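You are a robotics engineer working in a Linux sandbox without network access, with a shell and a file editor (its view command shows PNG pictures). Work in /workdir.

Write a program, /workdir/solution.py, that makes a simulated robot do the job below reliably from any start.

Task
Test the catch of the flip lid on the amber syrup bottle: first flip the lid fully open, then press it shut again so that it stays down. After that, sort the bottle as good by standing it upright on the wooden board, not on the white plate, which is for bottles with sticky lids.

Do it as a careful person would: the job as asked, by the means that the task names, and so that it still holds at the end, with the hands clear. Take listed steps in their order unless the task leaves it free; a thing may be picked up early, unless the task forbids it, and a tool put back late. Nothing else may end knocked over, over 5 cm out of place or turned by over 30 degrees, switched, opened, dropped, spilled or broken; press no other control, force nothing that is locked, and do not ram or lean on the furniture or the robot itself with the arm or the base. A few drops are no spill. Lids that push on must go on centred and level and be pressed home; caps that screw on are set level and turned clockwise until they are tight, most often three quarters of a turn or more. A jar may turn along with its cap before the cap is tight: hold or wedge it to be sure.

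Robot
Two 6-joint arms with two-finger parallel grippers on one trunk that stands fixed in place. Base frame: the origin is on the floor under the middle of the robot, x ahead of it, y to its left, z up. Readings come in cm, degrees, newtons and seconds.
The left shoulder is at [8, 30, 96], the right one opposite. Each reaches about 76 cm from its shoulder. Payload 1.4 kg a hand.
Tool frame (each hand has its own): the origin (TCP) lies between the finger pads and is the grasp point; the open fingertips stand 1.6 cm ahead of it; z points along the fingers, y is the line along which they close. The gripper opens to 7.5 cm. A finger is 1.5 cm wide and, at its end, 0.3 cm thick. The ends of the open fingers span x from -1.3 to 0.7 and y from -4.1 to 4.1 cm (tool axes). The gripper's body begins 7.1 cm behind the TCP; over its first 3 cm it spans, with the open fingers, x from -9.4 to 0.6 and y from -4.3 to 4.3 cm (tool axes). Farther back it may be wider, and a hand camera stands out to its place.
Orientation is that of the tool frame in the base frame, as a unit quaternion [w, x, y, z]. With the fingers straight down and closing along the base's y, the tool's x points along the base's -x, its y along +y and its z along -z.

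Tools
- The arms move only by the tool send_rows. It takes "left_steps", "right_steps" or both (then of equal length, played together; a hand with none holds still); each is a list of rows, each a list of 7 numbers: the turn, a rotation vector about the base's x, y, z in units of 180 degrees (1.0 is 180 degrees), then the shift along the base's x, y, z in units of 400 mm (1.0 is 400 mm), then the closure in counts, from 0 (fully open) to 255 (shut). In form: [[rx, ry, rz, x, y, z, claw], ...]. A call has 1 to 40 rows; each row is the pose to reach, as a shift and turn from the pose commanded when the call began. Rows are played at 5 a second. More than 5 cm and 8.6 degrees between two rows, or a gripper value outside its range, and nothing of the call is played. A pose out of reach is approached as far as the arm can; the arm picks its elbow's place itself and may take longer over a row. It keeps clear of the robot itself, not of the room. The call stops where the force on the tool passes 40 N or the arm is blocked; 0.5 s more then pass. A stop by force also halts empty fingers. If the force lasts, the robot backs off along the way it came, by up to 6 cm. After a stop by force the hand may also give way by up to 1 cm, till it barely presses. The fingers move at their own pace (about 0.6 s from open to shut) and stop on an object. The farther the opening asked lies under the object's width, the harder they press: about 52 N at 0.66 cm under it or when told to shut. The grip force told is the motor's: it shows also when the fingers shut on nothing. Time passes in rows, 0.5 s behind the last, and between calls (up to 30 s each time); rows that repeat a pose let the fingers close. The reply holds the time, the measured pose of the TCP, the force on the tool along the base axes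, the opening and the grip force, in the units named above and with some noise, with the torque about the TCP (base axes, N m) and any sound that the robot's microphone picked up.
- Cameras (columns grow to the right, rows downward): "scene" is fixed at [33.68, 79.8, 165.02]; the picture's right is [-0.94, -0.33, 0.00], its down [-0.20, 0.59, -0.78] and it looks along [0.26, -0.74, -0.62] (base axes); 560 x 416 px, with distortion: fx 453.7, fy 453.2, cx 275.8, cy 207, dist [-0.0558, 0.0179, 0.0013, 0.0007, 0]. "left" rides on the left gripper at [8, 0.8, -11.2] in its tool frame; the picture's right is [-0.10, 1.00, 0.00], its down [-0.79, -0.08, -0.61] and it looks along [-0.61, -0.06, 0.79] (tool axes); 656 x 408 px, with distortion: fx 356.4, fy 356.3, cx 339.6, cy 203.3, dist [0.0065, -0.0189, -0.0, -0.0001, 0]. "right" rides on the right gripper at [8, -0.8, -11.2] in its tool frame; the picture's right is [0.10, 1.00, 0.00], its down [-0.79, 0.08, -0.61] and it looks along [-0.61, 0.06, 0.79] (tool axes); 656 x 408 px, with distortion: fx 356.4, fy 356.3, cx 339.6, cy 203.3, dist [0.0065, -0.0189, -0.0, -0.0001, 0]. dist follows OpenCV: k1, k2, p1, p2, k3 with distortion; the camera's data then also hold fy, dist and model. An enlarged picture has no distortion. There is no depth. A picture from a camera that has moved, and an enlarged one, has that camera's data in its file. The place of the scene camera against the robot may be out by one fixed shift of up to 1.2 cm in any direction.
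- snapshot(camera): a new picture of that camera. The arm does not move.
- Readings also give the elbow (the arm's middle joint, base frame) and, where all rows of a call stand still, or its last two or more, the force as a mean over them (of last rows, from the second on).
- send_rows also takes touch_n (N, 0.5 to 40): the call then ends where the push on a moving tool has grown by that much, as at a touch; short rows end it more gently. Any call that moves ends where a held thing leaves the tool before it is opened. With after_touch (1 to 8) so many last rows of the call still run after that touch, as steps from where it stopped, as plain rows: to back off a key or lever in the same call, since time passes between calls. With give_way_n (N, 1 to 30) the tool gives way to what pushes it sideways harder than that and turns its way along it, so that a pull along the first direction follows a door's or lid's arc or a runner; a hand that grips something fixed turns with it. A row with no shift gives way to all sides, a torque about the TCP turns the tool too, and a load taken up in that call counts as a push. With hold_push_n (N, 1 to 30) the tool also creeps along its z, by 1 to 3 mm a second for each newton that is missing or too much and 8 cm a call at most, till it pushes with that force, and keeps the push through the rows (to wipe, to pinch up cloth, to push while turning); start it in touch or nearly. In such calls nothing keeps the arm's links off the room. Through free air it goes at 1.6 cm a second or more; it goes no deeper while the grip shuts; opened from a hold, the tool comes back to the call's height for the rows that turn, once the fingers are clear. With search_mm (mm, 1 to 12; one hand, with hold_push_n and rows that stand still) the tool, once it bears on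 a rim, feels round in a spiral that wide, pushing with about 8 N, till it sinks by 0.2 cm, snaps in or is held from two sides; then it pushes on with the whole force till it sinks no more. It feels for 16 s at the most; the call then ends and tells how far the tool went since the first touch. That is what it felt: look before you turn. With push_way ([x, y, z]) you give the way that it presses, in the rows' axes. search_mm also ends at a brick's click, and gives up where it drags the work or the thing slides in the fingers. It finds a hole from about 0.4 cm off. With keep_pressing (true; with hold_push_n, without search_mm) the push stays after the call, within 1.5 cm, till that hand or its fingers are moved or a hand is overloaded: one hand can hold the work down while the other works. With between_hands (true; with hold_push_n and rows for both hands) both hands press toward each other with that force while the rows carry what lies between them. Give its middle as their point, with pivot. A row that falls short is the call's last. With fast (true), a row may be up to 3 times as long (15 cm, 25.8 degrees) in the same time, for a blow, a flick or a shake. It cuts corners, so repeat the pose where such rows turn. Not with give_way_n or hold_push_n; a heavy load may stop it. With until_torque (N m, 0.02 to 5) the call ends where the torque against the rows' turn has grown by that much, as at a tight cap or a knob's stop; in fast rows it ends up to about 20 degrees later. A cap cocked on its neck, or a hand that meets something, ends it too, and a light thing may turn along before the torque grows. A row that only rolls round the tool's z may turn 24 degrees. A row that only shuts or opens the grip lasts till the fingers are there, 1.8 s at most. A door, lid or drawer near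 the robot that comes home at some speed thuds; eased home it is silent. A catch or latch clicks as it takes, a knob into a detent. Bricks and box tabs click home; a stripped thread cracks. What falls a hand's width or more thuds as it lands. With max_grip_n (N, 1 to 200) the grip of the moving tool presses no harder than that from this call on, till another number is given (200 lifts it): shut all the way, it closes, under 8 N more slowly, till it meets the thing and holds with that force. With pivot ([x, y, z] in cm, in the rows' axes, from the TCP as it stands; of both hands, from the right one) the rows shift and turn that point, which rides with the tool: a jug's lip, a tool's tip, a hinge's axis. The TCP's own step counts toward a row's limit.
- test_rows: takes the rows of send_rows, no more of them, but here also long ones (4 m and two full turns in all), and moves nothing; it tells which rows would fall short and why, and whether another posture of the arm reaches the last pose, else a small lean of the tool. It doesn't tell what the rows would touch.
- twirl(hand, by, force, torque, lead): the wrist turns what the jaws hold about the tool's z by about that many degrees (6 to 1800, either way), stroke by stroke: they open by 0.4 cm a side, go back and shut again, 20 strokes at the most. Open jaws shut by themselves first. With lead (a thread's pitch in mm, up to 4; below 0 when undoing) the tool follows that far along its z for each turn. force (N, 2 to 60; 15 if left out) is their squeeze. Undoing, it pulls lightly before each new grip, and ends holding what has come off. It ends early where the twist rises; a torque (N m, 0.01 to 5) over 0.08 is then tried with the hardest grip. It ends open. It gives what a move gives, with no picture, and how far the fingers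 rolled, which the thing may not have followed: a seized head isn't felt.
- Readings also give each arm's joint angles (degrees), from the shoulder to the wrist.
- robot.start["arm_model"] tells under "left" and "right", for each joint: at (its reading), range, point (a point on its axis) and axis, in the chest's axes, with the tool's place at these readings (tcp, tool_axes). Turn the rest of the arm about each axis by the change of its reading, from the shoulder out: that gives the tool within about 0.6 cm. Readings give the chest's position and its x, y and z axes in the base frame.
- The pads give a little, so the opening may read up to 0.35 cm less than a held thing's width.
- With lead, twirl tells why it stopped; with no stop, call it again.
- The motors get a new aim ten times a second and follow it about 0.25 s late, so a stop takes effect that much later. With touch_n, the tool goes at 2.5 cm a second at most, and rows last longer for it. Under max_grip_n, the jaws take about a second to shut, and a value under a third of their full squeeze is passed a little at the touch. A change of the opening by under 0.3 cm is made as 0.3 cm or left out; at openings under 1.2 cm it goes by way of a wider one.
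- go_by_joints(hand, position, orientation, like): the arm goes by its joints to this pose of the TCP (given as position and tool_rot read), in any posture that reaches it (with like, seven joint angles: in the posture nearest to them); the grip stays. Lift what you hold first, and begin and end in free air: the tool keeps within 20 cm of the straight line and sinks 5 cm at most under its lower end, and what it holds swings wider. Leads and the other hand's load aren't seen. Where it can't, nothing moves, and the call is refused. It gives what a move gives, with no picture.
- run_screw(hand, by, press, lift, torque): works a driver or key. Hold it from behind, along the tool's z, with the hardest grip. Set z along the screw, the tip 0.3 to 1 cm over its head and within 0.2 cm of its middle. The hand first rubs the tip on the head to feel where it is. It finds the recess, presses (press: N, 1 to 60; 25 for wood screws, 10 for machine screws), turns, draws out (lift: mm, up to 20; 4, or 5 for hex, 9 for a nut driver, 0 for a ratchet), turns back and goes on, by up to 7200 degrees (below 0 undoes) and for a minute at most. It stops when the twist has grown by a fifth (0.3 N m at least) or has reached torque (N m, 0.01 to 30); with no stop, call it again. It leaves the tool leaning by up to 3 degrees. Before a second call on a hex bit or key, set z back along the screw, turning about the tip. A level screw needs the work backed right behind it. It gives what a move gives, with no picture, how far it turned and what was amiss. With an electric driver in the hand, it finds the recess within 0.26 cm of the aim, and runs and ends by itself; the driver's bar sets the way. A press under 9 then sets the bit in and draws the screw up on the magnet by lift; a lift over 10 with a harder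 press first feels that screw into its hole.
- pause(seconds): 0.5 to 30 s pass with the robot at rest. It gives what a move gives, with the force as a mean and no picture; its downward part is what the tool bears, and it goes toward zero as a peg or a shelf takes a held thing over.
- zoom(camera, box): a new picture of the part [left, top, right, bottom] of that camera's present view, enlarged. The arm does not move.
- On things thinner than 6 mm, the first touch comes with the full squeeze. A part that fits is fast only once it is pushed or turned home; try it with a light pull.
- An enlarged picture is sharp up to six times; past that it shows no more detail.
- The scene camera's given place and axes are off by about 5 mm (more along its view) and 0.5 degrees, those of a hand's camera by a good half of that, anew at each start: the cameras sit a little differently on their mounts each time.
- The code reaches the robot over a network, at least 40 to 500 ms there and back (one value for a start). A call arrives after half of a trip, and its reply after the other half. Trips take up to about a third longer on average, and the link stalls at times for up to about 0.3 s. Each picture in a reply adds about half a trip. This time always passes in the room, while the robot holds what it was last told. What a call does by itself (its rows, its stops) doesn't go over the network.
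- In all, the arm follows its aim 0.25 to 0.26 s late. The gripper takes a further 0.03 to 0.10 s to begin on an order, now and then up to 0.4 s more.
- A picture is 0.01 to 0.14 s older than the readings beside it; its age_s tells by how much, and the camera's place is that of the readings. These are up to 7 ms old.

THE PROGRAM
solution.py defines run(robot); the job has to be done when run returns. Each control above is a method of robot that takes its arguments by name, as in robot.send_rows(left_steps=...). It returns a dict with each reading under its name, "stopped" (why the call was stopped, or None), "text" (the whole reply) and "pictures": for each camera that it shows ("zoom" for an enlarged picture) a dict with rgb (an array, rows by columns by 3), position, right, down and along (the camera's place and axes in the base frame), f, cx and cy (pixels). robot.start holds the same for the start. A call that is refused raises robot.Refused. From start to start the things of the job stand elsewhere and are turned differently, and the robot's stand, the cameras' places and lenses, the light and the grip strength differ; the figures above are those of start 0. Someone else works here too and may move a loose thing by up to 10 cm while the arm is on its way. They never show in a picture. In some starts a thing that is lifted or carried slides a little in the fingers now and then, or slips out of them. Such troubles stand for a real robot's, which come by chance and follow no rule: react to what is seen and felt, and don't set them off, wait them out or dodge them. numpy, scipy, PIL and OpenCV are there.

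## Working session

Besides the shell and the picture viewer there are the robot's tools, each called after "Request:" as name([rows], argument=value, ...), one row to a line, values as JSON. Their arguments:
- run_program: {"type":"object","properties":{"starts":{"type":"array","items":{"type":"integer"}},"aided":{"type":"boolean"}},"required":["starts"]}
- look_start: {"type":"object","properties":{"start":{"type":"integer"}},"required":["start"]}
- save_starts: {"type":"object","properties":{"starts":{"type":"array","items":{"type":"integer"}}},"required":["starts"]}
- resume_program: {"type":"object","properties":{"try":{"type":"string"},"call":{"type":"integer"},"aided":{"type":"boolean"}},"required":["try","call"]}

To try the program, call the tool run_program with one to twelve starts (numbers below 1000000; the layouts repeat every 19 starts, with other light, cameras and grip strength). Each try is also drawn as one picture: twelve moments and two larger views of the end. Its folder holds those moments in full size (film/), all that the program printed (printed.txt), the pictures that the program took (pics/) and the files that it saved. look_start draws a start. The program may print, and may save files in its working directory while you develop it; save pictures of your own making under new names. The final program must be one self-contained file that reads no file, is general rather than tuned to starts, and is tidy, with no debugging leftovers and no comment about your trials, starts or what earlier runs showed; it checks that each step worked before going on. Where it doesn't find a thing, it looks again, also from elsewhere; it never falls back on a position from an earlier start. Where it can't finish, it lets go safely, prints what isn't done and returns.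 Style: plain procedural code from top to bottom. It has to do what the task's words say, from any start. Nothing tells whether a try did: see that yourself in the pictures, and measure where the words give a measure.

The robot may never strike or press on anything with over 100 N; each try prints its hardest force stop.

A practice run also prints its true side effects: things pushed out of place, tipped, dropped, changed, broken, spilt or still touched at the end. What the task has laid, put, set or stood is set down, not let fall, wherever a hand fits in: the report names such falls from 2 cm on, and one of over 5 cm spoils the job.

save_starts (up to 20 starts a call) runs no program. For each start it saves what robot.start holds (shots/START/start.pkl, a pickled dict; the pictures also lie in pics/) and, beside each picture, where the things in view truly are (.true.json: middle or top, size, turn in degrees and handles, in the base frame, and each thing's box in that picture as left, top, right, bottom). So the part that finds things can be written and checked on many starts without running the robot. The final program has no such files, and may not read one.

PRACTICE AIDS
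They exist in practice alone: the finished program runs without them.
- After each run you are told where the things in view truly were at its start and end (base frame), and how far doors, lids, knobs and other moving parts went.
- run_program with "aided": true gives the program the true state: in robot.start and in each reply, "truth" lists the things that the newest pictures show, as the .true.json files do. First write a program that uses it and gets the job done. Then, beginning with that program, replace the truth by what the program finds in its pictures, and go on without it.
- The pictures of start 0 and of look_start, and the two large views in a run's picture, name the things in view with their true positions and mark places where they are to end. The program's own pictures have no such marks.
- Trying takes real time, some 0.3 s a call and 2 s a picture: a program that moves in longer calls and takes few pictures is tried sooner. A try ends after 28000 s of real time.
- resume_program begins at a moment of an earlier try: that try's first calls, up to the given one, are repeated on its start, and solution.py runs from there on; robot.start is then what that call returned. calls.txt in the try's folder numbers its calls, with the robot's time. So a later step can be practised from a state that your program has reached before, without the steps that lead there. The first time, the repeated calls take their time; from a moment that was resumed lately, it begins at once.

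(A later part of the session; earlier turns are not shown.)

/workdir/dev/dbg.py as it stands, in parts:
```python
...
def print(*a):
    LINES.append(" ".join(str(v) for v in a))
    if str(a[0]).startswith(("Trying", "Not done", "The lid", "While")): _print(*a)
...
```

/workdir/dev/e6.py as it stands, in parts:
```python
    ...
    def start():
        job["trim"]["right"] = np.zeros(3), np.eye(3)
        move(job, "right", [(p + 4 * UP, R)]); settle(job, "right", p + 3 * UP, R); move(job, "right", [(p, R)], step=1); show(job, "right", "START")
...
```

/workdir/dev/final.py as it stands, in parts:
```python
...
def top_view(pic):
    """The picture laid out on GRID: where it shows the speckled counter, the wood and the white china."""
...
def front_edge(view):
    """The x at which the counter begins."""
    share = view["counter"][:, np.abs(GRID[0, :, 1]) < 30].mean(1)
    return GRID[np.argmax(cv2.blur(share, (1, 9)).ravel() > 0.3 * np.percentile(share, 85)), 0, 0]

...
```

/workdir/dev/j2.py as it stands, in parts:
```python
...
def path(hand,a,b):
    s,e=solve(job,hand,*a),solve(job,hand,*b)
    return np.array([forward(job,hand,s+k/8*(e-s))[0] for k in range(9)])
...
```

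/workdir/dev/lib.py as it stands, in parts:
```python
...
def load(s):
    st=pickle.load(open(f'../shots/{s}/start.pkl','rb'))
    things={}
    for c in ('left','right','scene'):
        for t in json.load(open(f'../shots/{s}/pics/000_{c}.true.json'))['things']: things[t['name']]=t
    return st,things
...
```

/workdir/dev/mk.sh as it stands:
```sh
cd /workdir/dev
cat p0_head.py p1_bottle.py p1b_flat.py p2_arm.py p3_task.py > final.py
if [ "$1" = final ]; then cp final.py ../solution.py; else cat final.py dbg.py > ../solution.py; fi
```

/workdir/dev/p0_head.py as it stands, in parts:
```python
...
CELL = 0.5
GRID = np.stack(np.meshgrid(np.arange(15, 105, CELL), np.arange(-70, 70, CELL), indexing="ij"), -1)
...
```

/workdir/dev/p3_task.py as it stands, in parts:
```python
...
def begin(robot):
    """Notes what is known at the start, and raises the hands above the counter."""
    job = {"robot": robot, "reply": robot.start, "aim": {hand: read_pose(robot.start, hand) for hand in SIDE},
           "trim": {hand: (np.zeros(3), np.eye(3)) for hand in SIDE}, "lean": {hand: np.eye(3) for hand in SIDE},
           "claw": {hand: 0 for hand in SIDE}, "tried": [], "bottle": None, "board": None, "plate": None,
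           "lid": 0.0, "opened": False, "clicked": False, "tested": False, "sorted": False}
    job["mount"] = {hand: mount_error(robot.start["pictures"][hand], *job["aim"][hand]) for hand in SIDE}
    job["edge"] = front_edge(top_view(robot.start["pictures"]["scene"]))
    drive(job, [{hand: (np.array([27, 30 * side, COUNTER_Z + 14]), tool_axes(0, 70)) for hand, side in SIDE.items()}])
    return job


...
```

```bash
cd /workdir/runs; python3 - <<'E'
import glob,re,numpy as np
for d in sorted(glob.glob('016*')):
    m=[np.array(re.search(r'miss \[([^\]]*)\]',l).group(1).split(),float) for l in open(d+'/dbg.txt') if 'miss [' in l]
    m=np.array(m); print(d, len(m), 'max side %.2f'%np.linalg.norm(m[:,:2],axis=1).max(), 'z range',m[:,2].min(),m[:,2].max())
E
grep -n -B22 -A22 "stands elsewhere" 016_start50/dbg.txt | cut -c1-210
```

```text
016_start14 15 max side 0.49 z range -0.45 1.03
016_start24 9 max side 0.53 z range -0.25 0.88
016_start34 12 max side 0.48 z range -0.68 1.31
016_start36 14 max side 0.48 z range -0.38 1.83
016_start46 14 max side 0.72 z range -1.12 0.82
016_start47 14 max side 0.63 z range -0.36 1.79
016_start48 8 max side 0.50 z range 0.03 0.86
016_start49 9 max side 0.54 z range -0.29 1.11
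016_start50 11 max side 0.45 z range -0.12 0.97
016_start51 14 max side 0.55 z range -0.49 1.26
016_start52 15 max side 0.50 z range -0.39 0.65
016_start7 16 max side 0.41 z range -0.38 1.36
1-. l [ 27.01  30.02 102.73] lag [-0.01 -0.02  0.27] F [0.6, 0.1, -3.1] g 7.5 lid -0.0 b ([62.3, -13.5, 97.3], -31.0, 0) 
2-. r [ 26.95 -29.9  102.62] lag [ 0.05 -0.1   0.38] F [-1.7, 2.3, -3.4] g 7.5 lid -0.0 b ([62.3, -13.5, 97.3], -31.0, 0) 
3-> survey t=2.9
4- . l [ 28.05  30.1  109.65] lag [-0.05 -0.1   0.35] F [-0.1, -1.3, -4.4] g 7.5 lid -0.0 b ([62.3, -13.5, 97.3], -31.0, 0) 
5- . r [ 28.14 -29.97 109.7 ] lag [-0.14 -0.03  0.3 ] F [-0.2, 1.5, -2.5] g 7.5 lid -0.0 b ([62.3, -13.5, 97.3], -31.0, 0) 
6- picture 0 scene
7-< survey [ 61.57 -12.45  89.  ] yaw -32 up [0. 0.]  board [56.  26.5] 108 0.97 plate [ 55. -32.] 0 0.94 edge 31.5
8-> plan_shift t=5.7
9-< plan_shift left {'heading': 0, 'pitch': 18, 'height': 9.0, 'short': 0.5, 'width': 4.5} [47. -6. 89.] yaw -78 up [0. 0.]  
10-> take t=5.7
11- . l [ 48.56  -4.16 101.9 ] lag [ 0.24 -0.42  0.1 ] F [-5.6, 3.9, -3.2] g 7.5 lid -0.0 b ([62.3, -13.5, 97.3], -31.0, 0) 
12- > look t=10.9
13-  picture 1 left
14- < look [ 63.37 -13.46  89.22] yaw -30 up [ 0. -0.] score 0.82 shown 1.00 edges 0.72 lid 0.00 lean [-0.25 -2.86  0.  ]
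15:Trying again: the bottle stands elsewhere now
16-> back_off t=10.9
17- . l [ 41.92   0.79 112.25] lag [-0.38  0.01  0.75] F [1.6, -3.0, -2.1] g 7.5 lid -0.0 b ([62.3, -13.5, 97.3], -31.0, 0) 
18- . l [ 28.31  30.01 110.11] lag [-0.31 -0.01 -0.11] F [2.1, -2.3, 2.7] g 7.5 lid -0.0 b ([62.3, -13.5, 97.3], -31.0, 0) 
19-> survey t=16.5
20- picture 2 scene
21-< survey [ 61.47 -12.61  89.  ] yaw -31 up [0. 0.]  board [56.  26.5] 108 0.97 plate [ 55. -32.] 0 0.94 edge 31.5
22-> plan_shift t=16.5
23-< plan_shift right {'heading': 90, 'pitch': 6, 'height': 15.8, 'short': 0.0, 'width': 3.7} [47. -6. 89.] yaw -78 up [0. 0.]  
24-> take t=16.5
25- . r [ 55.72 -26.39 102.15] lag [ 0.06 -0.01 -0.15] F [-4.8, 1.9, -2.9] g 7.5 lid -0.0 b ([62.3, -13.5, 97.3], -31.0, 0) 
26- > look t=21.3
27-  picture 3 right
28- < look [ 62.49 -13.31  89.17] yaw -28 up [-0. -0.] score 0.92 shown 1.00 edges 0.75 lid 0.00 lean [-1.02  1.63  0.  ]
29- . r [ 59.3  -20.31 105.31] lag [-0.32  0.38 -0.04] F [3.6, -0.8, 0.9] g 7.5 lid -0.0 b ([62.3, -13.5, 97.3], -31.0, 0) 
30- . r [ 59.   -19.95 105.07] lag [-0.28  0.33  0.17] F [3.5, -0.9, 0.7] g 7.5 lid -0.0 b ([62.3, -13.5, 97.3], -31.0, 0) 
31- > look_close t=24.2
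32-  picture 4 right
33- < look_close [ 61.82 -13.44  89.26] yaw -28 up [ 0. -0.] score 0.85 shown 0.42 edges 0.73 lid 0.00 lean [-1.03  1.6  -0.  ]
34- . r [ 61.38 -13.32 105.38] lag [ 0.18  0.19 -0.35] F [-8.6, -1.9, -1.7] g 7.5 lid -0.0 b ([62.3, -13.5, 97.3], -31.0, 0) 
35- . r [ 61.75 -13.31 105.11] lag [ 0.17  0.08 -0.34] F [-4.5, -0.4, -3.1] g 7.5 lid -0.0 b ([62.3, -13.5, 97.3], -31.0, 0) 
36- . r [ 61.81 -13.38 105.06] lag [ 0.11  0.15 -0.29] F [-3.1, 0.0, 0.1] g 3.7 lid -0.0 b ([62.1, -13.4, 97.3], -32.0, 0) 
37-< take [ 61.82 -13.44  89.26] yaw -28 up [ 0. -0.] score 0.85 shown 0.42 edges 0.73 lid 0.00 
```

```bash
cd /workdir/runs; grep -n -B22 -A8 "stands elsewhere" 016_start49/dbg.txt | cut -c1-210; grep -n -B16 -A22 "has slid" 016_start46/dbg.txt | cut -c1-210
```

```text
61- . r [ 54.56 -14.39 109.54] lag [-0.07 -0.03  4.09] F [1.1, -0.2, -3.9] g 3.72 lid -0.0 b ([55.2, -14.8, 101.4], -72.0, 2) 
62- miss [-0.23 -0.2   0.48] to board 5.9
63- . r [ 51.66 -11.55 110.31] lag [0.35 0.13 2.82] F [-1.9, -1.7, -4.5] g 3.72 lid -0.0 b ([52.6, -11.9, 102.3], -82.0, 2) 
64- miss [ 0.34  0.05 -0.29] to board 2.6
65-> set_down t=68.4
66- . r [ 51.87 -11.48 105.21] lag [-0.1  -0.1  -0.98] F [0.3, 0.7, 2.6] g 3.72 lid -0.0 b ([52.7, -12.0, 97.4], -83.0, 2) 
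67-. r [ 51.86 -11.5  105.26] lag [-0.02  0.05  0.08] F [-2.1, -2.8, -3.2] g 3.72 lid -0.0 b ([52.7, -12.0, 97.4], -83.0, 2) 
68-. r [ 51.83 -11.55 105.26] lag [0.01 0.1  0.08] F [0.2, -0.3, -0.8] g 4.45 lid 0.0 b ([52.8, -12.2, 97.3], -84.0, 1) 
69-. r [ 51.82 -11.57 105.28] lag [0.02 0.12 0.06] F [-2.5, -1.1, -2.0] g 7.5 lid -0.0 b ([52.8, -12.3, 97.3], -84.0, 0) 
70-. r [ 45.19  -9.87 106.97] lag [-0.26 -0.26 -0.06] F [4.8, 2.8, 1.3] g 7.5 lid -0.0 b ([52.8, -12.3, 97.3], -84.0, 0) 
71-. r [ 41.13  -9.24 113.04] lag [ 0.14  0.19 -0.04] F [-3.1, -1.0, -3.4] g 7.5 lid -0.0 b ([52.8, -12.3, 97.3], -84.0, 0) 
72-> survey t=81.4
73- . r [ 28.28 -29.96 110.32] lag [-0.28 -0.04 -0.32] F [0.6, 2.1, -0.2] g 7.5 lid -0.0 b ([52.8, -12.3, 97.3], -84.0, 0) 
74- picture 10 scene
75- picture 11 left
76- picture 12 right
77-< survey [ 53.39 -12.89  89.  ] yaw -83 up [0. 0.]  board [58.5  7. ] 92 0.65 plate [ 56.5 -39. ] 0 0.91 edge 60.5
78-> take t=84.2
79- . l [ 51.66   1.87 102.07] lag [ 0.02  0.14 -0.07] F [-1.5, -0.6, -1.4] g 7.5 lid -0.0 b ([52.8, -12.3, 97.3], -84.0, 0) 
80- > look t=93.7
81-  picture 13 left
82- < look [ 53.04 -14.2   89.56] yaw -91 up [0. 0.] score 0.83 shown 1.00 edges 0.54 lid 0.00 lean [ 5.21 -3.01  0.  ]
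83:Trying again: the bottle stands elsewhere now
84-> back_off t=93.7
85- . l [ 46.69   8.26 112.73] lag [-0.19 -0.08  0.27] F [4.5, -2.4, 4.8] g 7.5 lid -0.0 b ([52.8, -12.3, 97.3], -84.0, 0) 
86- . l [ 28.28  29.91 110.11] lag [-0.28  0.09 -0.11] F [2.4, -2.4, 3.3] g 7.5 lid -0.0 b ([52.8, -12.3, 97.3], -84.0, 0) 
87-> survey t=100.2
88- picture 14 scene
89- picture 15 left
90-< survey [ 54.95 -13.95  89.  ] yaw -84 up [0. 0.]  board [61.  7.] 96 0.79 plate [ 56.5 -39. ] 0 0.91 edge 60.5
91-> plan_shift t=100.2
15- . l [49.48 11.01 98.97] lag [-0.16 -0.19 -0.55] F [-0.8, 0.6, 1.6] g 7.49 lid -0.0 b ([54.0, 5.2, 97.3], -48.0, 0) 
16- . l [49.29 10.86 98.47] lag [-0.09 -0.19 -0.49] F [-1.6, 2.0, 1.0] g 7.49 lid -0.0 b ([54.0, 5.2, 97.3], -48.0, 0) 
17- > look_close t=13.0
18-  picture 2 left
19- < look_close [53.66  5.26 88.93] yaw -49 up [-0. -0.] score 0.77 shown 0.88 edges 0.63 lid 0.00 lean [ 1.83 -1.66 -0.  ]
20- . l [53.05  5.69 97.67] lag [ 0.16 -0.21 -0.18] F [-6.9, 2.5, -0.6] g 7.49 lid -0.0 b ([54.0, 5.2, 97.3], -48.0, 0) 
21- . l [53.26  5.6  97.87] lag [ 0.18 -0.17 -0.17] F [-7.8, 3.0, -0.3] g 7.49 lid -0.0 b ([54.0, 5.2, 97.3], -48.0, 0) 
22- . l [53.37  5.58 98.02] lag [ 0.07 -0.15 -0.32] F [-1.9, 1.6, 0.6] g 4.51 lid -0.0 b ([53.9, 5.1, 97.3], -48.0, 0) 
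23-< take [53.66  5.26 88.93] yaw -49 up [-0. -0.] score 0.77 shown 0.88 edges 0.63 lid 0.00 
24-> check_way t=18.2
25- picture 3 scene
26-> carry t=18.2
27- . l [53.31  5.58 99.36] lag [ 0.9  -0.56  4.06] F [-1.1, 1.0, -5.7] g 4.51 lid -0.0 b ([53.8, 5.1, 98.4], -48.0, 1) 
28- . l [53.57  5.44 99.96] lag [ 0.64 -0.42  3.46] F [1.3, 0.3, -3.4] g 4.51 lid -0.0 b ([54.0, 4.9, 99.1], -49.0, 0) 
29- . l [ 51.9    1.97 101.55] lag [ 0.07 -0.7   1.75] F [-2.2, 1.0, -2.6] g 4.18 lid -0.0 b ([51.9, 2.5, 97.4], -50.0, 3) 
30- miss [-0.72 -0.05 -1.12] to board 25.7
31:Trying again: the bottle has slid in the fingers
32-> back_off t=25.9
33- > clear_of_edges t=25.9
34- > feel_down t=25.9
35-  . l [ 51.9    1.92 101.39] lag [-0.54  0.04 -1.91] F [-0.9, 0.7, 2.1] g 4.18 lid -0.0 b ([51.9, 2.4, 97.4], -50.0, 4) 
36- . l [ 51.91   1.87 101.43] lag [-0.2  -0.17 -0.72] F [1.7, 0.8, 2.6] g 4.18 lid -0.0 b ([51.9, 2.4, 97.4], -50.0, 4) 
37- . l [ 51.94   1.85 101.37] lag [-0.23 -0.15 -0.66] F [0.2, 0.3, 1.0] g 4.9 lid -0.0 b ([52.1, 2.6, 97.4], -50.0, 2) 
38- . l [ 51.92   1.84 101.36] lag [-0.21 -0.14 -0.65] F [-1.2, 1.4, 0.2] g 7.49 lid -0.0 b ([52.3, 2.8, 97.3], -50.0, 0) 
39- . l [ 47.95   7.12 102.14] lag [-0.13  0.3   0.04] F [3.9, -2.7, 0.1] g 7.49 lid -0.0 b ([52.3, 2.8, 97.3], -50.0, 0) 
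40- . l [ 45.79  10.64 113.12] lag [-0.07 -0.2  -0.12] F [-0.6, 1.6, 0.0] g 7.49 lid -0.0 b ([52.3, 2.8, 97.3], -50.0, 0) 
41- . l [ 28.25  29.97 110.12] lag [-0.25  0.03 -0.12] F [2.1, -2.0, 3.5] g 7.49 lid -0.0 b ([52.3, 2.8, 97.3], -50.0, 0) 
42-> survey t=37.8
43- picture 4 scene
44-< survey [52.14  2.61 89.  ] yaw -50 up [0. 0.]  board [68.5 36. ] 176 0.98 plate [ 60.5 -23. ] 0 0.95 edge 33.0
45-> plan_shift t=37.8
46-< plan_shift right {'heading': 90, 'pitch': 6, 'height': 15.8, 'short': 0.0, 'width': 3.7} [47. -6. 89.] yaw -78 up [0. 0.]  
47-> take t=37.8
48- . r [ 40.66  -6.99 101.79] lag [ 0.02 -0.08  0.21] F [3.6, 3.6, 2.5] g 7.49 lid -0.0 b ([52.3, 2.8, 97.3], -50.0, 0) 
49- > look t=43.1
50-  picture 5 right
51- < look [52.02  3.8  89.95] yaw -48 up [-0. -0.] score 0.91 shown 1.00 edges 0.75 lid 0.00 lean [-2.81  2.93  0.  ]
52- . r [ 46.63  -1.46 106.68] lag [-0.19  0.25 -0.63] F [-1.1, -0.2, 4.9] g 7.49 lid -0.0 b ([52.3, 2.8, 97.3], -50.0, 0) 
53- . r [ 46.49  -1.19 106.11] lag [-0.2   0.18 -0.56] F [-0.4, -0.8, 0.6] g 7.49 lid -0.0 b ([52.3, 2.8, 97.3], -50.0, 0) 
```

```bash
cd /workdir/dev; cat vl2.py; python3 vl2.py 3 560 016:49/0,10,11,12,13,14 ; sed -n 84,140p ../runs/016_start49/dbg.txt | cut -c1-200
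```

```text
import sys
sys.path.insert(0,'/workdir/dev')
from vlog import *
ims=[]
for spec in sys.argv[3:]:
    run,sel=spec.split('/')
    L=pickle.load(open(rundir(run)+'/log.pkl','rb'))
    for i in eval('['+sel+']'):
        e=L[i]; pic=e['pic']; fit=e['fit']
        im=overlay(pic,fit,e['lid'])
        if fit: print(run,i,e['who'],{k:round(float(fit[k]),2) for k in ('score','shown','edges')},fit['p'],round(yaw_of(fit)))
        k=int(np.argmax([-pic['down'][2],pic['right'][2],pic['down'][2],-pic['right'][2]]))
        im=np.ascontiguousarray(np.rot90(im,k))
        if k%2: im=im[130:560]
        im=np.ascontiguousarray(im)
        cv2.putText(im,f"{run} {i} {e['who']} {e['camera']}",(5,20),0,0.6,(0,0,255),2); ims.append(im)
mont(ims,'../w/m.png',int(sys.argv[1]),int(sys.argv[2]))
016:49 0 overlook {'score': 0.89, 'shown': 1.0, 'edges': 0.76} [ 58.42 -20.8   89.  ] -49
016:49 10 overlook {'score': 0.38, 'shown': 0.58, 'edges': 0.26} [ 50.46 -16.81  89.16] -164
016:49 11 overlook {'score': 0.75, 'shown': 0.87, 'edges': 0.46} [ 60.04 -22.02  89.53] -89
016:49 12 overlook {'score': 0.87, 'shown': 1.0, 'edges': 0.71} [ 53.7  -13.8   88.42] -83
016:49 13 look {'score': 0.83, 'shown': 1.0, 'edges': 0.54} [ 52.42 -15.27  91.01] -90
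016:49 14 overlook {'score': 0.37, 'shown': 0.58, 'edges': 0.26} [ 49.62 -17.58  89.77] 158
> back_off t=93.7
 . l [ 46.69   8.26 112.73] lag [-0.19 -0.08  0.27] F [4.5, -2.4, 4.8] g 7.5 lid -0.0 b ([52.8, -12.3, 97.3], -84.0, 0) 
 . l [ 28.28  29.91 110.11] lag [-0.28  0.09 -0.11] F [2.4, -2.4, 3.3] g 7.5 lid -0.0 b ([52.8, -12.3, 97.3], -84.0, 0) 
> survey t=100.2
 picture 14 scene
 picture 15 left
< survey [ 54.95 -13.95  89.  ] yaw -84 up [0. 0.]  board [61.  7.] 96 0.79 plate [ 56.5 -39. ] 0 0.91 edge 60.5
> plan_shift t=100.2
< plan_shift right {'heading': 90, 'pitch': 6, 'height': 15.8, 'short': 0.0, 'width': 3.7} [ 52.  -11.5  89. ] yaw -83 up [0. 0.]  
> take t=100.2
 . r [ 38.08 -14.09 102.37] lag [-0.04  0.04 -0.37] F [1.6, 0.4, 1.9] g 7.5 lid -0.0 b ([52.8, -12.3, 97.3], -84.0, 0) 
 > look t=107.0
  picture 16 right
 < look [ 53.4  -12.31  89.47] yaw -88 up [-0.  0.] score 0.86 shown 1.00 edges 0.69 lid 0.00 lean [0.54 1.83 0.  ]
 . r [ 45.86 -12.41 106.03] lag [ 0.04 -0.13 -0.46] F [-2.2, -0.7, 1.4] g 7.5 lid -0.0 b ([52.8, -12.3, 97.3], -84.0, 0) 
 . r [ 45.94 -12.51 105.57] lag [-0.   -0.14 -0.37] F [0.5, 0.5, 2.2] g 7.5 lid -0.0 b ([52.8, -12.3, 97.3], -84.0, 0) 
 > look_close t=111.2
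  picture 17 right
 < look_close [ 52.38 -12.53  89.49] yaw -88 up [ 0. -0.] score 0.78 shown 0.44 edges 0.62 lid 4.00 lean [-0.3   1.74 -0.01]
 . r [ 52.22 -12.83 104.81] lag [0.2  0.2  0.11] F [-4.8, -1.2, -0.6] g 7.5 lid -0.0 b ([52.8, -12.3, 97.3], -84.0, 0) 
 . r [ 52.35 -12.61 105.36] lag [ 0.2   0.22 -0.06] F [-3.0, -1.7, -2.6] g 7.5 lid -0.0 b ([52.8, -12.3, 97.3], -84.0, 0) 
 . r [ 52.42 -12.42 105.45] lag [ 0.13  0.03 -0.15] F [-2.3, -0.5, 0.3] g 3.72 lid -0.0 b ([52.8, -12.4, 97.3], -83.0, 0) 
< take [ 52.38 -12.53  89.49] yaw -88 up [ 0. -0.] score 0.78 shown 0.44 edges 0.62 lid 4.00 
> check_way t=118.0
 picture 18 scene
> carry t=118.0
 . r [ 52.67 -12.28 109.35] lag [ 0.11 -0.02  4.16] F [-2.4, -1.5, -6.7] g 3.72 lid -0.0 b ([53.0, -12.4, 101.0], -84.0, 1) 
 . r [ 52.7  -12.26 109.9 ] lag [ 0.08 -0.04  3.61] F [1.7, 0.5, -3.4] g 3.72 lid -0.0 b ([53.1, -12.4, 101.6], -84.0, 0) 
 . r [ 52.34 -11.08 109.8 ] lag [ 0.07 -0.18  3.91] F [5.8, 4.4, -1.7] g 3.72 lid -0.0 b ([52.5, -11.0, 101.4], -76.0, 0) 
 miss [-0.34 -0.42  0.19] to board 2.6
> set_down t=126.7
 . r [ 51.92 -11.53 105.39] lag [-0.17 -0.14 -1.6 ] F [-1.2, 0.4, 2.5] g 3.72 lid -0.0 b ([52.2, -11.7, 97.3], -76.0, 0) 
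. r [ 51.95 -11.57 105.48] lag [-0.    0.01 -0.  ] F [0.3, 0.8, -0.6] g 3.72 lid -0.0 b ([52.2, -11.7, 97.3], -76.0, 0) 
. r [ 51.97 -11.55 105.47] lag [-0.02 -0.01  0.01] F [1.3, 1.5, 0.9] g 4.43 lid -0.0 b ([52.2, -11.7, 97.3], -76.0, 0) 
. r [ 51.96 -11.56 105.47] lag [-0.01 -0.    0.01] F [2.3, 1.2, 0.8] g 7.5 lid -0.0 b ([52.2, -11.7, 97.3], -76.0, 0) 
. r [ 45.39 -12.83 107.35] lag [-0.29  0.   -0.29] F [3.4, 1.7, 0.1] g 7.5 lid -0.0 b ([52.2, -11.7, 97.3], -76.0, 0) 
. r [ 41.31 -13.46 113.18] lag [ 0.14 -0.07 -0.18] F [0.1, -0.8, 0.1] g 7.5 lid -0.0 b ([52.2, -11.7, 97.3], -76.0, 0) 
> survey t=139.9
 . r [ 28.13 -29.95 110.08] lag [-0.13 -0.05 -0.08] F [2.2, 1.0, 2.5] g 7.5 lid -0.0 b ([52.2, -11.7, 97.3], -76.0, 0) 
 picture 19 scene
 picture 20 left
< survey [ 53.73 -12.54  89.  ] yaw -75 up [0. 0.]  board [60.5  7. ] 96 0.77 plate [ 56.5 -39. ] 0 0.91 edge 60.5
> plan_shift t=142.6
< plan_shift left {'heading': 0, 'pitch': 18, 'height': 9.0, 'short': 0.5, 'width': 4.5} [ 52.  -11.5  89. ] yaw -83 up [0. 0.]  
> take t=142.6
 . l [ 49.84   2.09 102.31] lag [ 0.12 -0.11 -0.31] F [-8.5, 2.6, -3.4] g 7.5 lid -0.0 b ([52.2, -11.7, 97.3], -76.0, 0) 
 > look t=150.1
  picture 21 left
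 < look [ 52.65 -14.1   89.41] yaw -85 up [0. 0.] score 0.84 shown 1.00 edges 0.56 lid 0.00 lean [ 5.6  -3.13  0.  ]
 . l [52.27 -6.3  99.49] lag [-0.3  -0.33 -0.78] F [0.5, -0.4, 2.0] g 7.5 lid -0.0 b ([52.2, -11.7, 97.3], -76.0, 0) 
 . l [51.92 -6.59 98.9 ] lag [-0.19 -0.3  -0.82] F [1.2, -0.5, 2.1] g 7.5 lid -0.0 b ([52.2, -11.7, 97.3], -76.0, 0) 
 > look_close t=154.0
  picture 22 left
 < look_close [ 51.29 -11.97  90.08] yaw -86 up [ 0. -0.] score 0.80 shown 0.91 edges 0.48 lid 0.00 lean [ 5.38 -3.15  0.01]
 . l [ 50.93 -11.39  99.02] lag [ 0.08 -0.35 -0.56] F [-8.2, 5.6, -1.6] g 7.5 lid -0.0 b ([52.2, -11.7, 97.3], -76.0, 0) 
 . l [ 51.21 -11.57  98.98] lag [ 0.06 -0.23 -0.47] F [-6.6, 3.2, -0.2] g 7.5 lid -0.0 b ([52.2, -11.7, 97.3], -76.0, 0) 
 . l [ 51.47 -11.53  99.01] lag [-0.2  -0.27 -0.5 ] F [-4.2, 3.1, 0.1] g 4.54 lid -0.0 b ([52.0, -11.7, 97.3], -78.0, 0) 
```

View /workdir/w/m.png

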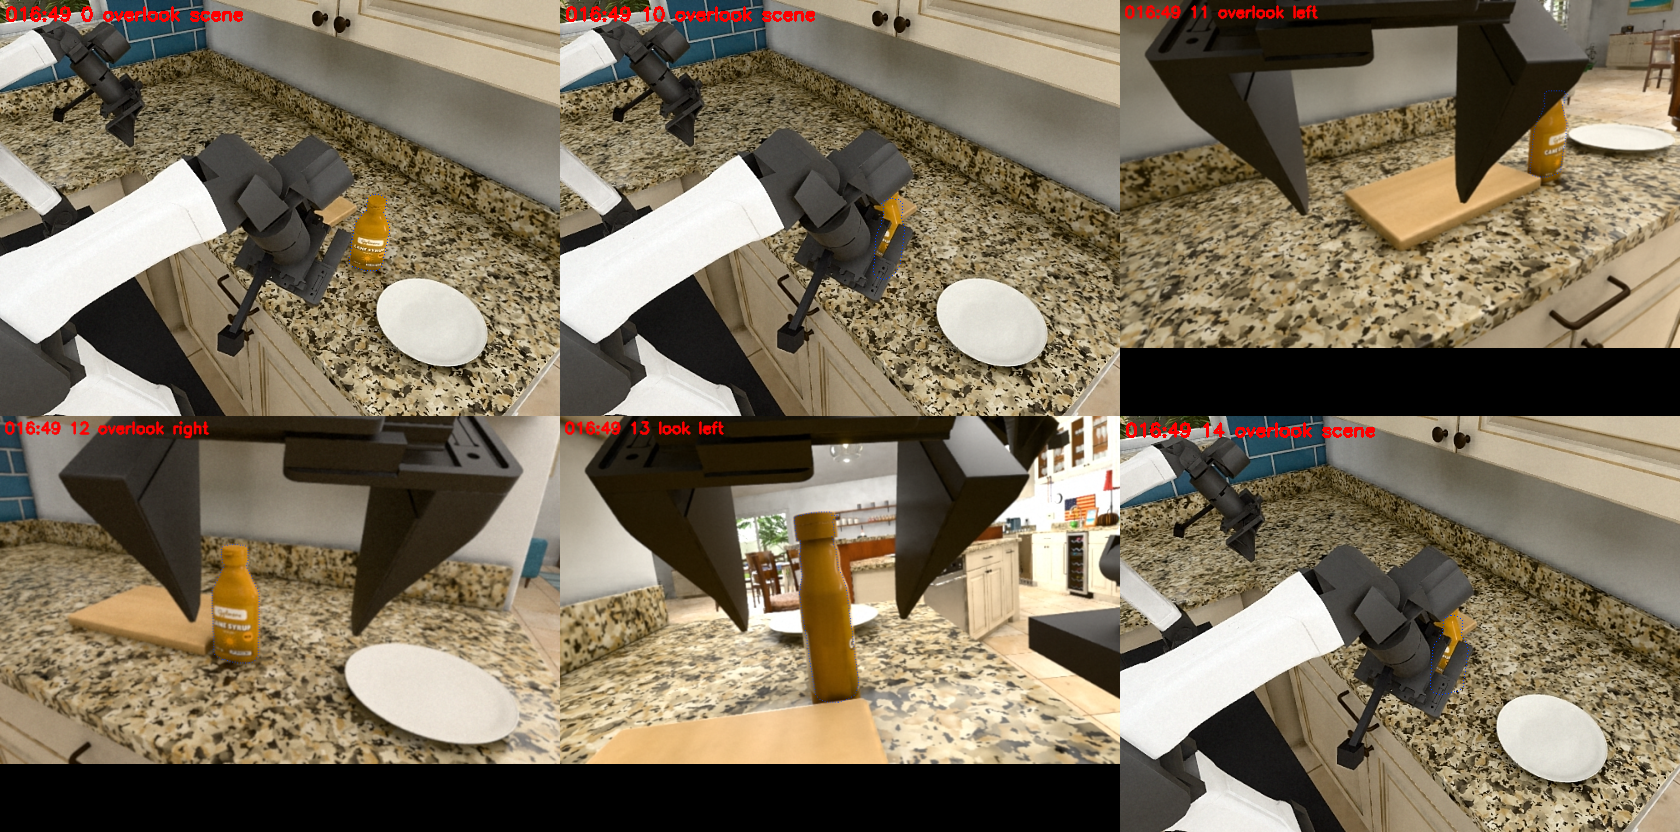

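```bash
cd /workdir/dev; ls ../shots | tr '\n' ' '; ls ../shots/0 ../shots/0/pics 2>/dev/null; ls ../runs/016_start49 ../runs/016_start49/pics | head -30; grep -h -o "edge [0-9.]*" ../runs/01[4-6]*/dbg.txt | sort | uniq -c; cat lib.py | head -60
```

```text
0 1 10 11 12 13 14 15 16 17 18 2 3 4 5 6 7 8 9 ../shots/0:
pics
start.pkl

../shots/0/pics:
000_left.json
000_left.png
000_left.true.json
000_right.json
000_right.png
000_right.true.json
000_scene.json
000_scene.png
000_scene.true.json
../runs/016_start49:
calls.txt
dbg.txt
film
film.png
log.pkl
moves.pkl
pics
printed.txt
solution.py

../runs/016_start49/pics:
000_left.json
000_left.png
000_right.json
000_right.png
000_scene.json
000_scene.png
005_scene.json
005_scene.png
006_left.json
006_left.png
009_right.json
009_right.png
012_right.json
012_right.png
017_scene.json
017_scene.png
025_scene.json
025_scene.png
      8 edge 15.0
      3 edge 24.0
      4 edge 26.0
      3 edge 27.0
     25 edge 27.5
      4 edge 28.0
     17 edge 28.5
     22 edge 29.5
      3 edge 30.0
      4 edge 30.5
     17 edge 31.0
      5 edge 31.5
      7 edge 32.0
      7 edge 32.5
      7 edge 33.0
     40 edge 33.5
      3 edge 34.0
     11 edge 38.0
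      7 edge 60.5
import os,pickle,json,types
os.chdir('/workdir/dev')
exec(open('p0_head.py').read()+open('p1_bottle.py').read()+open('p1b_flat.py').read()+open('p2_arm.py').read()+open('p3_task.py').read())
np.set_printoptions(precision=2, suppress=True, linewidth=200)
def load(s):
    st=pickle.load(open(f'../shots/{s}/start.pkl','rb'))
    things={}
    for c in ('left','right','scene'):
        for t in json.load(open(f'../shots/{s}/pics/000_{c}.true.json'))['things']: things[t['name']]=t
    return st,things
def fakejob(st): return {"robot":types.SimpleNamespace(start=st)}
```

Request:
save_starts(starts=[49,50,51,52,53,54,55,56,57,58,59,60,61,62,63,64,65,66,67,68])

```text
shots/49: start.pkl, pics/000_scene.true.json, pics/000_right.true.json, pics/000_left.true.json
shots/50: start.pkl, pics/000_scene.true.json, pics/000_right.true.json, pics/000_left.true.json
shots/51: start.pkl, pics/000_scene.true.json, pics/000_right.true.json, pics/000_left.true.json
shots/52: start.pkl, pics/000_scene.true.json, pics/000_right.true.json, pics/000_left.true.json
shots/53: start.pkl, pics/000_scene.true.json, pics/000_right.true.json, pics/000_left.true.json
shots/54: start.pkl, pics/000_scene.true.json, pics/000_right.true.json, pics/000_left.true.json
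shots/55: start.pkl, pics/000_scene.true.json, pics/000_right.true.json, pics/000_left.true.json
shots/56: start.pkl, pics/000_scene.true.json, pics/000_right.true.json, pics/000_left.true.json
shots/57: start.pkl, pics/000_scene.true.json, pics/000_right.true.json, pics/000_left.true.json
shots/58: start.pkl, pics/000_scene.true.json, pics/000_right.true.json, pics/000_left.true.json
shots/59: start.pkl, pics/000_scene.true.json, pics/000_right.true.json, pics/000_left.true.json
shots/60: start.pkl, pics/000_scene.true.json, pics/000_right.true.json, pics/000_left.true.json
shots/61: start.pkl, pics/000_scene.true.json, pics/000_right.true.json, pics/000_left.true.json
shots/62: start.pkl, pics/000_scene.true.json, pics/000_right.true.json, pics/000_left.true.json
shots/63: start.pkl, pics/000_scene.true.json, pics/000_right.true.json, pics/000_left.true.json
shots/64: start.pkl, pics/000_scene.true.json, pics/000_right.true.json, pics/000_left.true.json
shots/65: start.pkl, pics/000_scene.true.json, pics/000_right.true.json, pics/000_left.true.json
shots/66: start.pkl, pics/000_scene.true.json, pics/000_right.true.json, pics/000_left.true.json
shots/67: start.pkl, pics/000_scene.true.json, pics/000_right.true.json, pics/000_left.true.json
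shots/68: start.pkl, pics/000_scene.true.json, pics/000_right.true.json, pics/000_left.true.json
```

```bash
cd /workdir/dev; cat > g1.py <<'E'
from lib import *
import glob
ims=[]
for s in sorted(int(os.path.basename(d)) for d in glob.glob('../shots/*')):
    st,th=load(s)
    dr=[t for n,t in th.items() if 'drawer' in n]
    e=[]
    for c in ('scene','left','right'):
        v=top_view(st['pictures'][c])
        wide=v['counter'].sum(1)*CELL
        run=np.min([np.roll(wide,-k) for k in range(8)],0)
        e.append((float(front_edge(v)), float(GRID[np.argmax(run>6),0,0])))
    print(s,s%19,np.round(st['pictures']['scene']['position']),dr and dr[0].get('centre',dr[0].get('middle')),e)
E
python3 g1.py
```

```text
0 0 [ 34.  80. 165.] [54.2, 7.5, 76.2] [(33.0, 32.5), (23.5, 25.5), (23.5, 30.0)]
1 1 [ -7. -53. 157.] [59.2, 2.5, 76.2] [(15.0, 15.0), (26.5, 28.0), (22.5, 15.0)]
2 2 [-18.  87. 178.] [54.2, -2.5, 76.2] [(33.5, 15.0), (29.0, 30.0), (27.0, 36.0)]
3 3 [  4.   0. 150.] [49.2, 2.5, 76.2] [(15.0, 15.0), (26.0, 26.0), (25.5, 25.5)]
4 4 [ 46. -86. 161.] [49.2, 7.5, 76.2] [(26.5, 15.0), (25.5, 26.0), (22.0, 27.0)]
5 5 [-35.  92. 227.] [59.2, 2.5, 76.2] [(36.5, 15.0), (30.0, 15.0), (23.0, 15.0)]
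6 6 [ 42.  76. 159.] [54.2, 2.5, 76.2] [(34.5, 34.0), (32.5, 15.0), (27.0, 30.0)]
7 7 [ 17. -45. 179.] [54.2, 7.5, 76.2] [(29.5, 15.5), (27.0, 30.0), (27.0, 30.0)]
8 8 [ 41. -56. 180.] [54.2, 2.5, 76.2] [(32.0, 15.0), (26.5, 29.0), (27.0, 30.0)]
9 9 [ -29. -112.  195.] [54.2, 7.5, 76.2] [(30.5, 20.0), (24.5, 29.5), (27.0, 28.5)]
10 10 [ -1. -81. 192.] [54.2, 2.5, 76.2] [(29.0, 18.5), (29.5, 15.0), (28.0, 30.0)]
11 11 [  4. -82. 187.] [54.2, -2.5, 76.2] [(31.5, 15.0), (29.5, 15.0), (23.5, 15.0)]
12 12 [ 17. -60. 164.] [54.2, 2.5, 76.2] [(33.0, 15.0), (28.5, 15.0), (28.0, 31.0)]
13 13 [  9.  91. 195.] [54.2, -2.5, 76.2] [(33.0, 25.5), (34.0, 15.0), (27.0, 34.0)]
14 14 [ 30.  65. 177.] [54.2, -2.5, 76.2] [(33.5, 32.5), (31.5, 31.5), (28.0, 37.0)]
15 15 [ -2. -46. 183.] [49.2, 2.5, 76.2] [(24.5, 17.5), (25.5, 26.0), (22.5, 25.0)]
16 16 [ 44. -97. 208.] [49.2, 7.5, 76.2] [(26.0, 15.0), (25.5, 26.0), (26.0, 23.5)]
17 17 [-18. -61. 191.] [54.2, -2.5, 76.2] [(31.5, 22.0), (26.0, 29.5), (26.5, 33.5)]
18 18 [ 15. -64. 157.] [54.2, 2.5, 76.2] [(31.5, 18.5), (28.0, 34.0), (27.5, 30.0)]
49 11 [  4. -60. 153.] [54.2, -2.5, 76.2] [(60.5, 15.0), (26.5, 34.0), (28.0, 15.0)]
50 12 [   1. -109.  219.] [54.2, 2.5, 76.2] [(31.5, 15.0), (27.5, 30.0), (26.0, 30.0)]
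51 13 [  4.  64. 164.] [54.2, -2.5, 76.2] [(28.0, 20.5), (27.5, 29.5), (27.5, 30.5)]
52 14 [ -5. -55. 212.] [54.2, -2.5, 76.2] [(29.5, 19.5), (29.5, 15.0), (27.0, 15.0)]
53 15 [   2. -102.  187.] [49.2, 2.5, 76.2] [(25.0, 15.0), (25.5, 25.5), (24.5, 21.5)]
54 16 [  12. -102.  193.] [49.2, 7.5, 76.2] [(25.5, 19.0), (25.5, 26.0), (25.0, 20.5)]
55 17 [  6. -60. 155.] [54.2, -2.5, 76.2] [(36.0, 15.0), (31.0, 30.5), (23.5, 28.5)]
56 18 [ 21. -60. 167.] [54.2, 2.5, 76.2] [(30.5, 15.0), (29.0, 15.0), (23.0, 29.5)]
57 0 [  7.  55. 176.] [54.2, 7.5, 76.2] [(28.0, 26.5), (25.0, 26.0), (28.5, 29.5)]
58 1 [  9. -66. 157.] [59.2, 2.5, 76.2] [(40.5, 17.0), (26.0, 28.0), (30.5, 33.0)]
59 2 [ -1. -41. 174.] [54.2, -2.5, 76.2] [(27.0, 15.0), (32.5, 15.0), (23.5, 30.5)]
60 3 [ -1.  65. 208.] [49.2, 2.5, 76.2] [(24.0, 17.5), (25.5, 25.5), (26.0, 26.0)]
61 4 [ 33.  66. 176.] [49.2, 7.5, 76.2] [(30.0, 28.0), (25.5, 25.5), (21.5, 26.5)]
62 5 [ -3.  61. 164.] [59.2, 2.5, 76.2] [(46.5, 19.5), (26.5, 36.5), (23.5, 37.5)]
63 6 [ 12.  48. 179.] [54.2, 2.5, 76.2] [(31.5, 29.5), (28.5, 31.0), (27.5, 31.0)]
64 7 [  7. -58. 157.] [54.2, 7.5, 76.2] [(28.0, 17.5), (26.5, 28.5), (27.5, 29.5)]
65 8 [  13. -128.  203.] [54.2, 2.5, 76.2] [(31.5, 16.0), (26.5, 33.0), (27.0, 36.5)]
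66 9 [-13. -74. 184.] [54.2, 7.5, 76.2] [(15.0, 15.0), (25.5, 30.0), (24.0, 30.5)]
67 10 [ 30. -72. 158.] [54.2, 2.5, 76.2] [(34.5, 15.0), (32.0, 15.0), (24.0, 30.0)]
68 11 [-10. -62. 197.] [54.2, -2.5, 76.2] [(33.5, 16.5), (27.5, 29.5), (23.5, 35.5)]
```

```bash
cd /workdir/dev; python3 - <<'E'
s=open('p3_task.py').read()
s=s.replace('''job["edge"] = front_edge(top_view(robot.start["pictures"]["scene"]))''','''job["edge"] = np.median([front_edge(top_view(pic)) for pic in robot.start["pictures"].values()])''')
open('p3_task.py','w').write(s)
E
grep -n '"edge"' p3_task.py; python3 -c "
from lib import *
print(list(load(49)[0]['pictures']))"; bash mk.sh
```

```text
50:    spots = GRID[(x >= min(max(46, job["edge"] + 9), 52)) & (x <= 53) & (y <= 4) & (np.hypot(x - 6, y - 30) < 62)]
388:    job["edge"] = np.median([front_edge(top_view(pic)) for pic in robot.start["pictures"].values()])
['scene', 'right', 'left']
```

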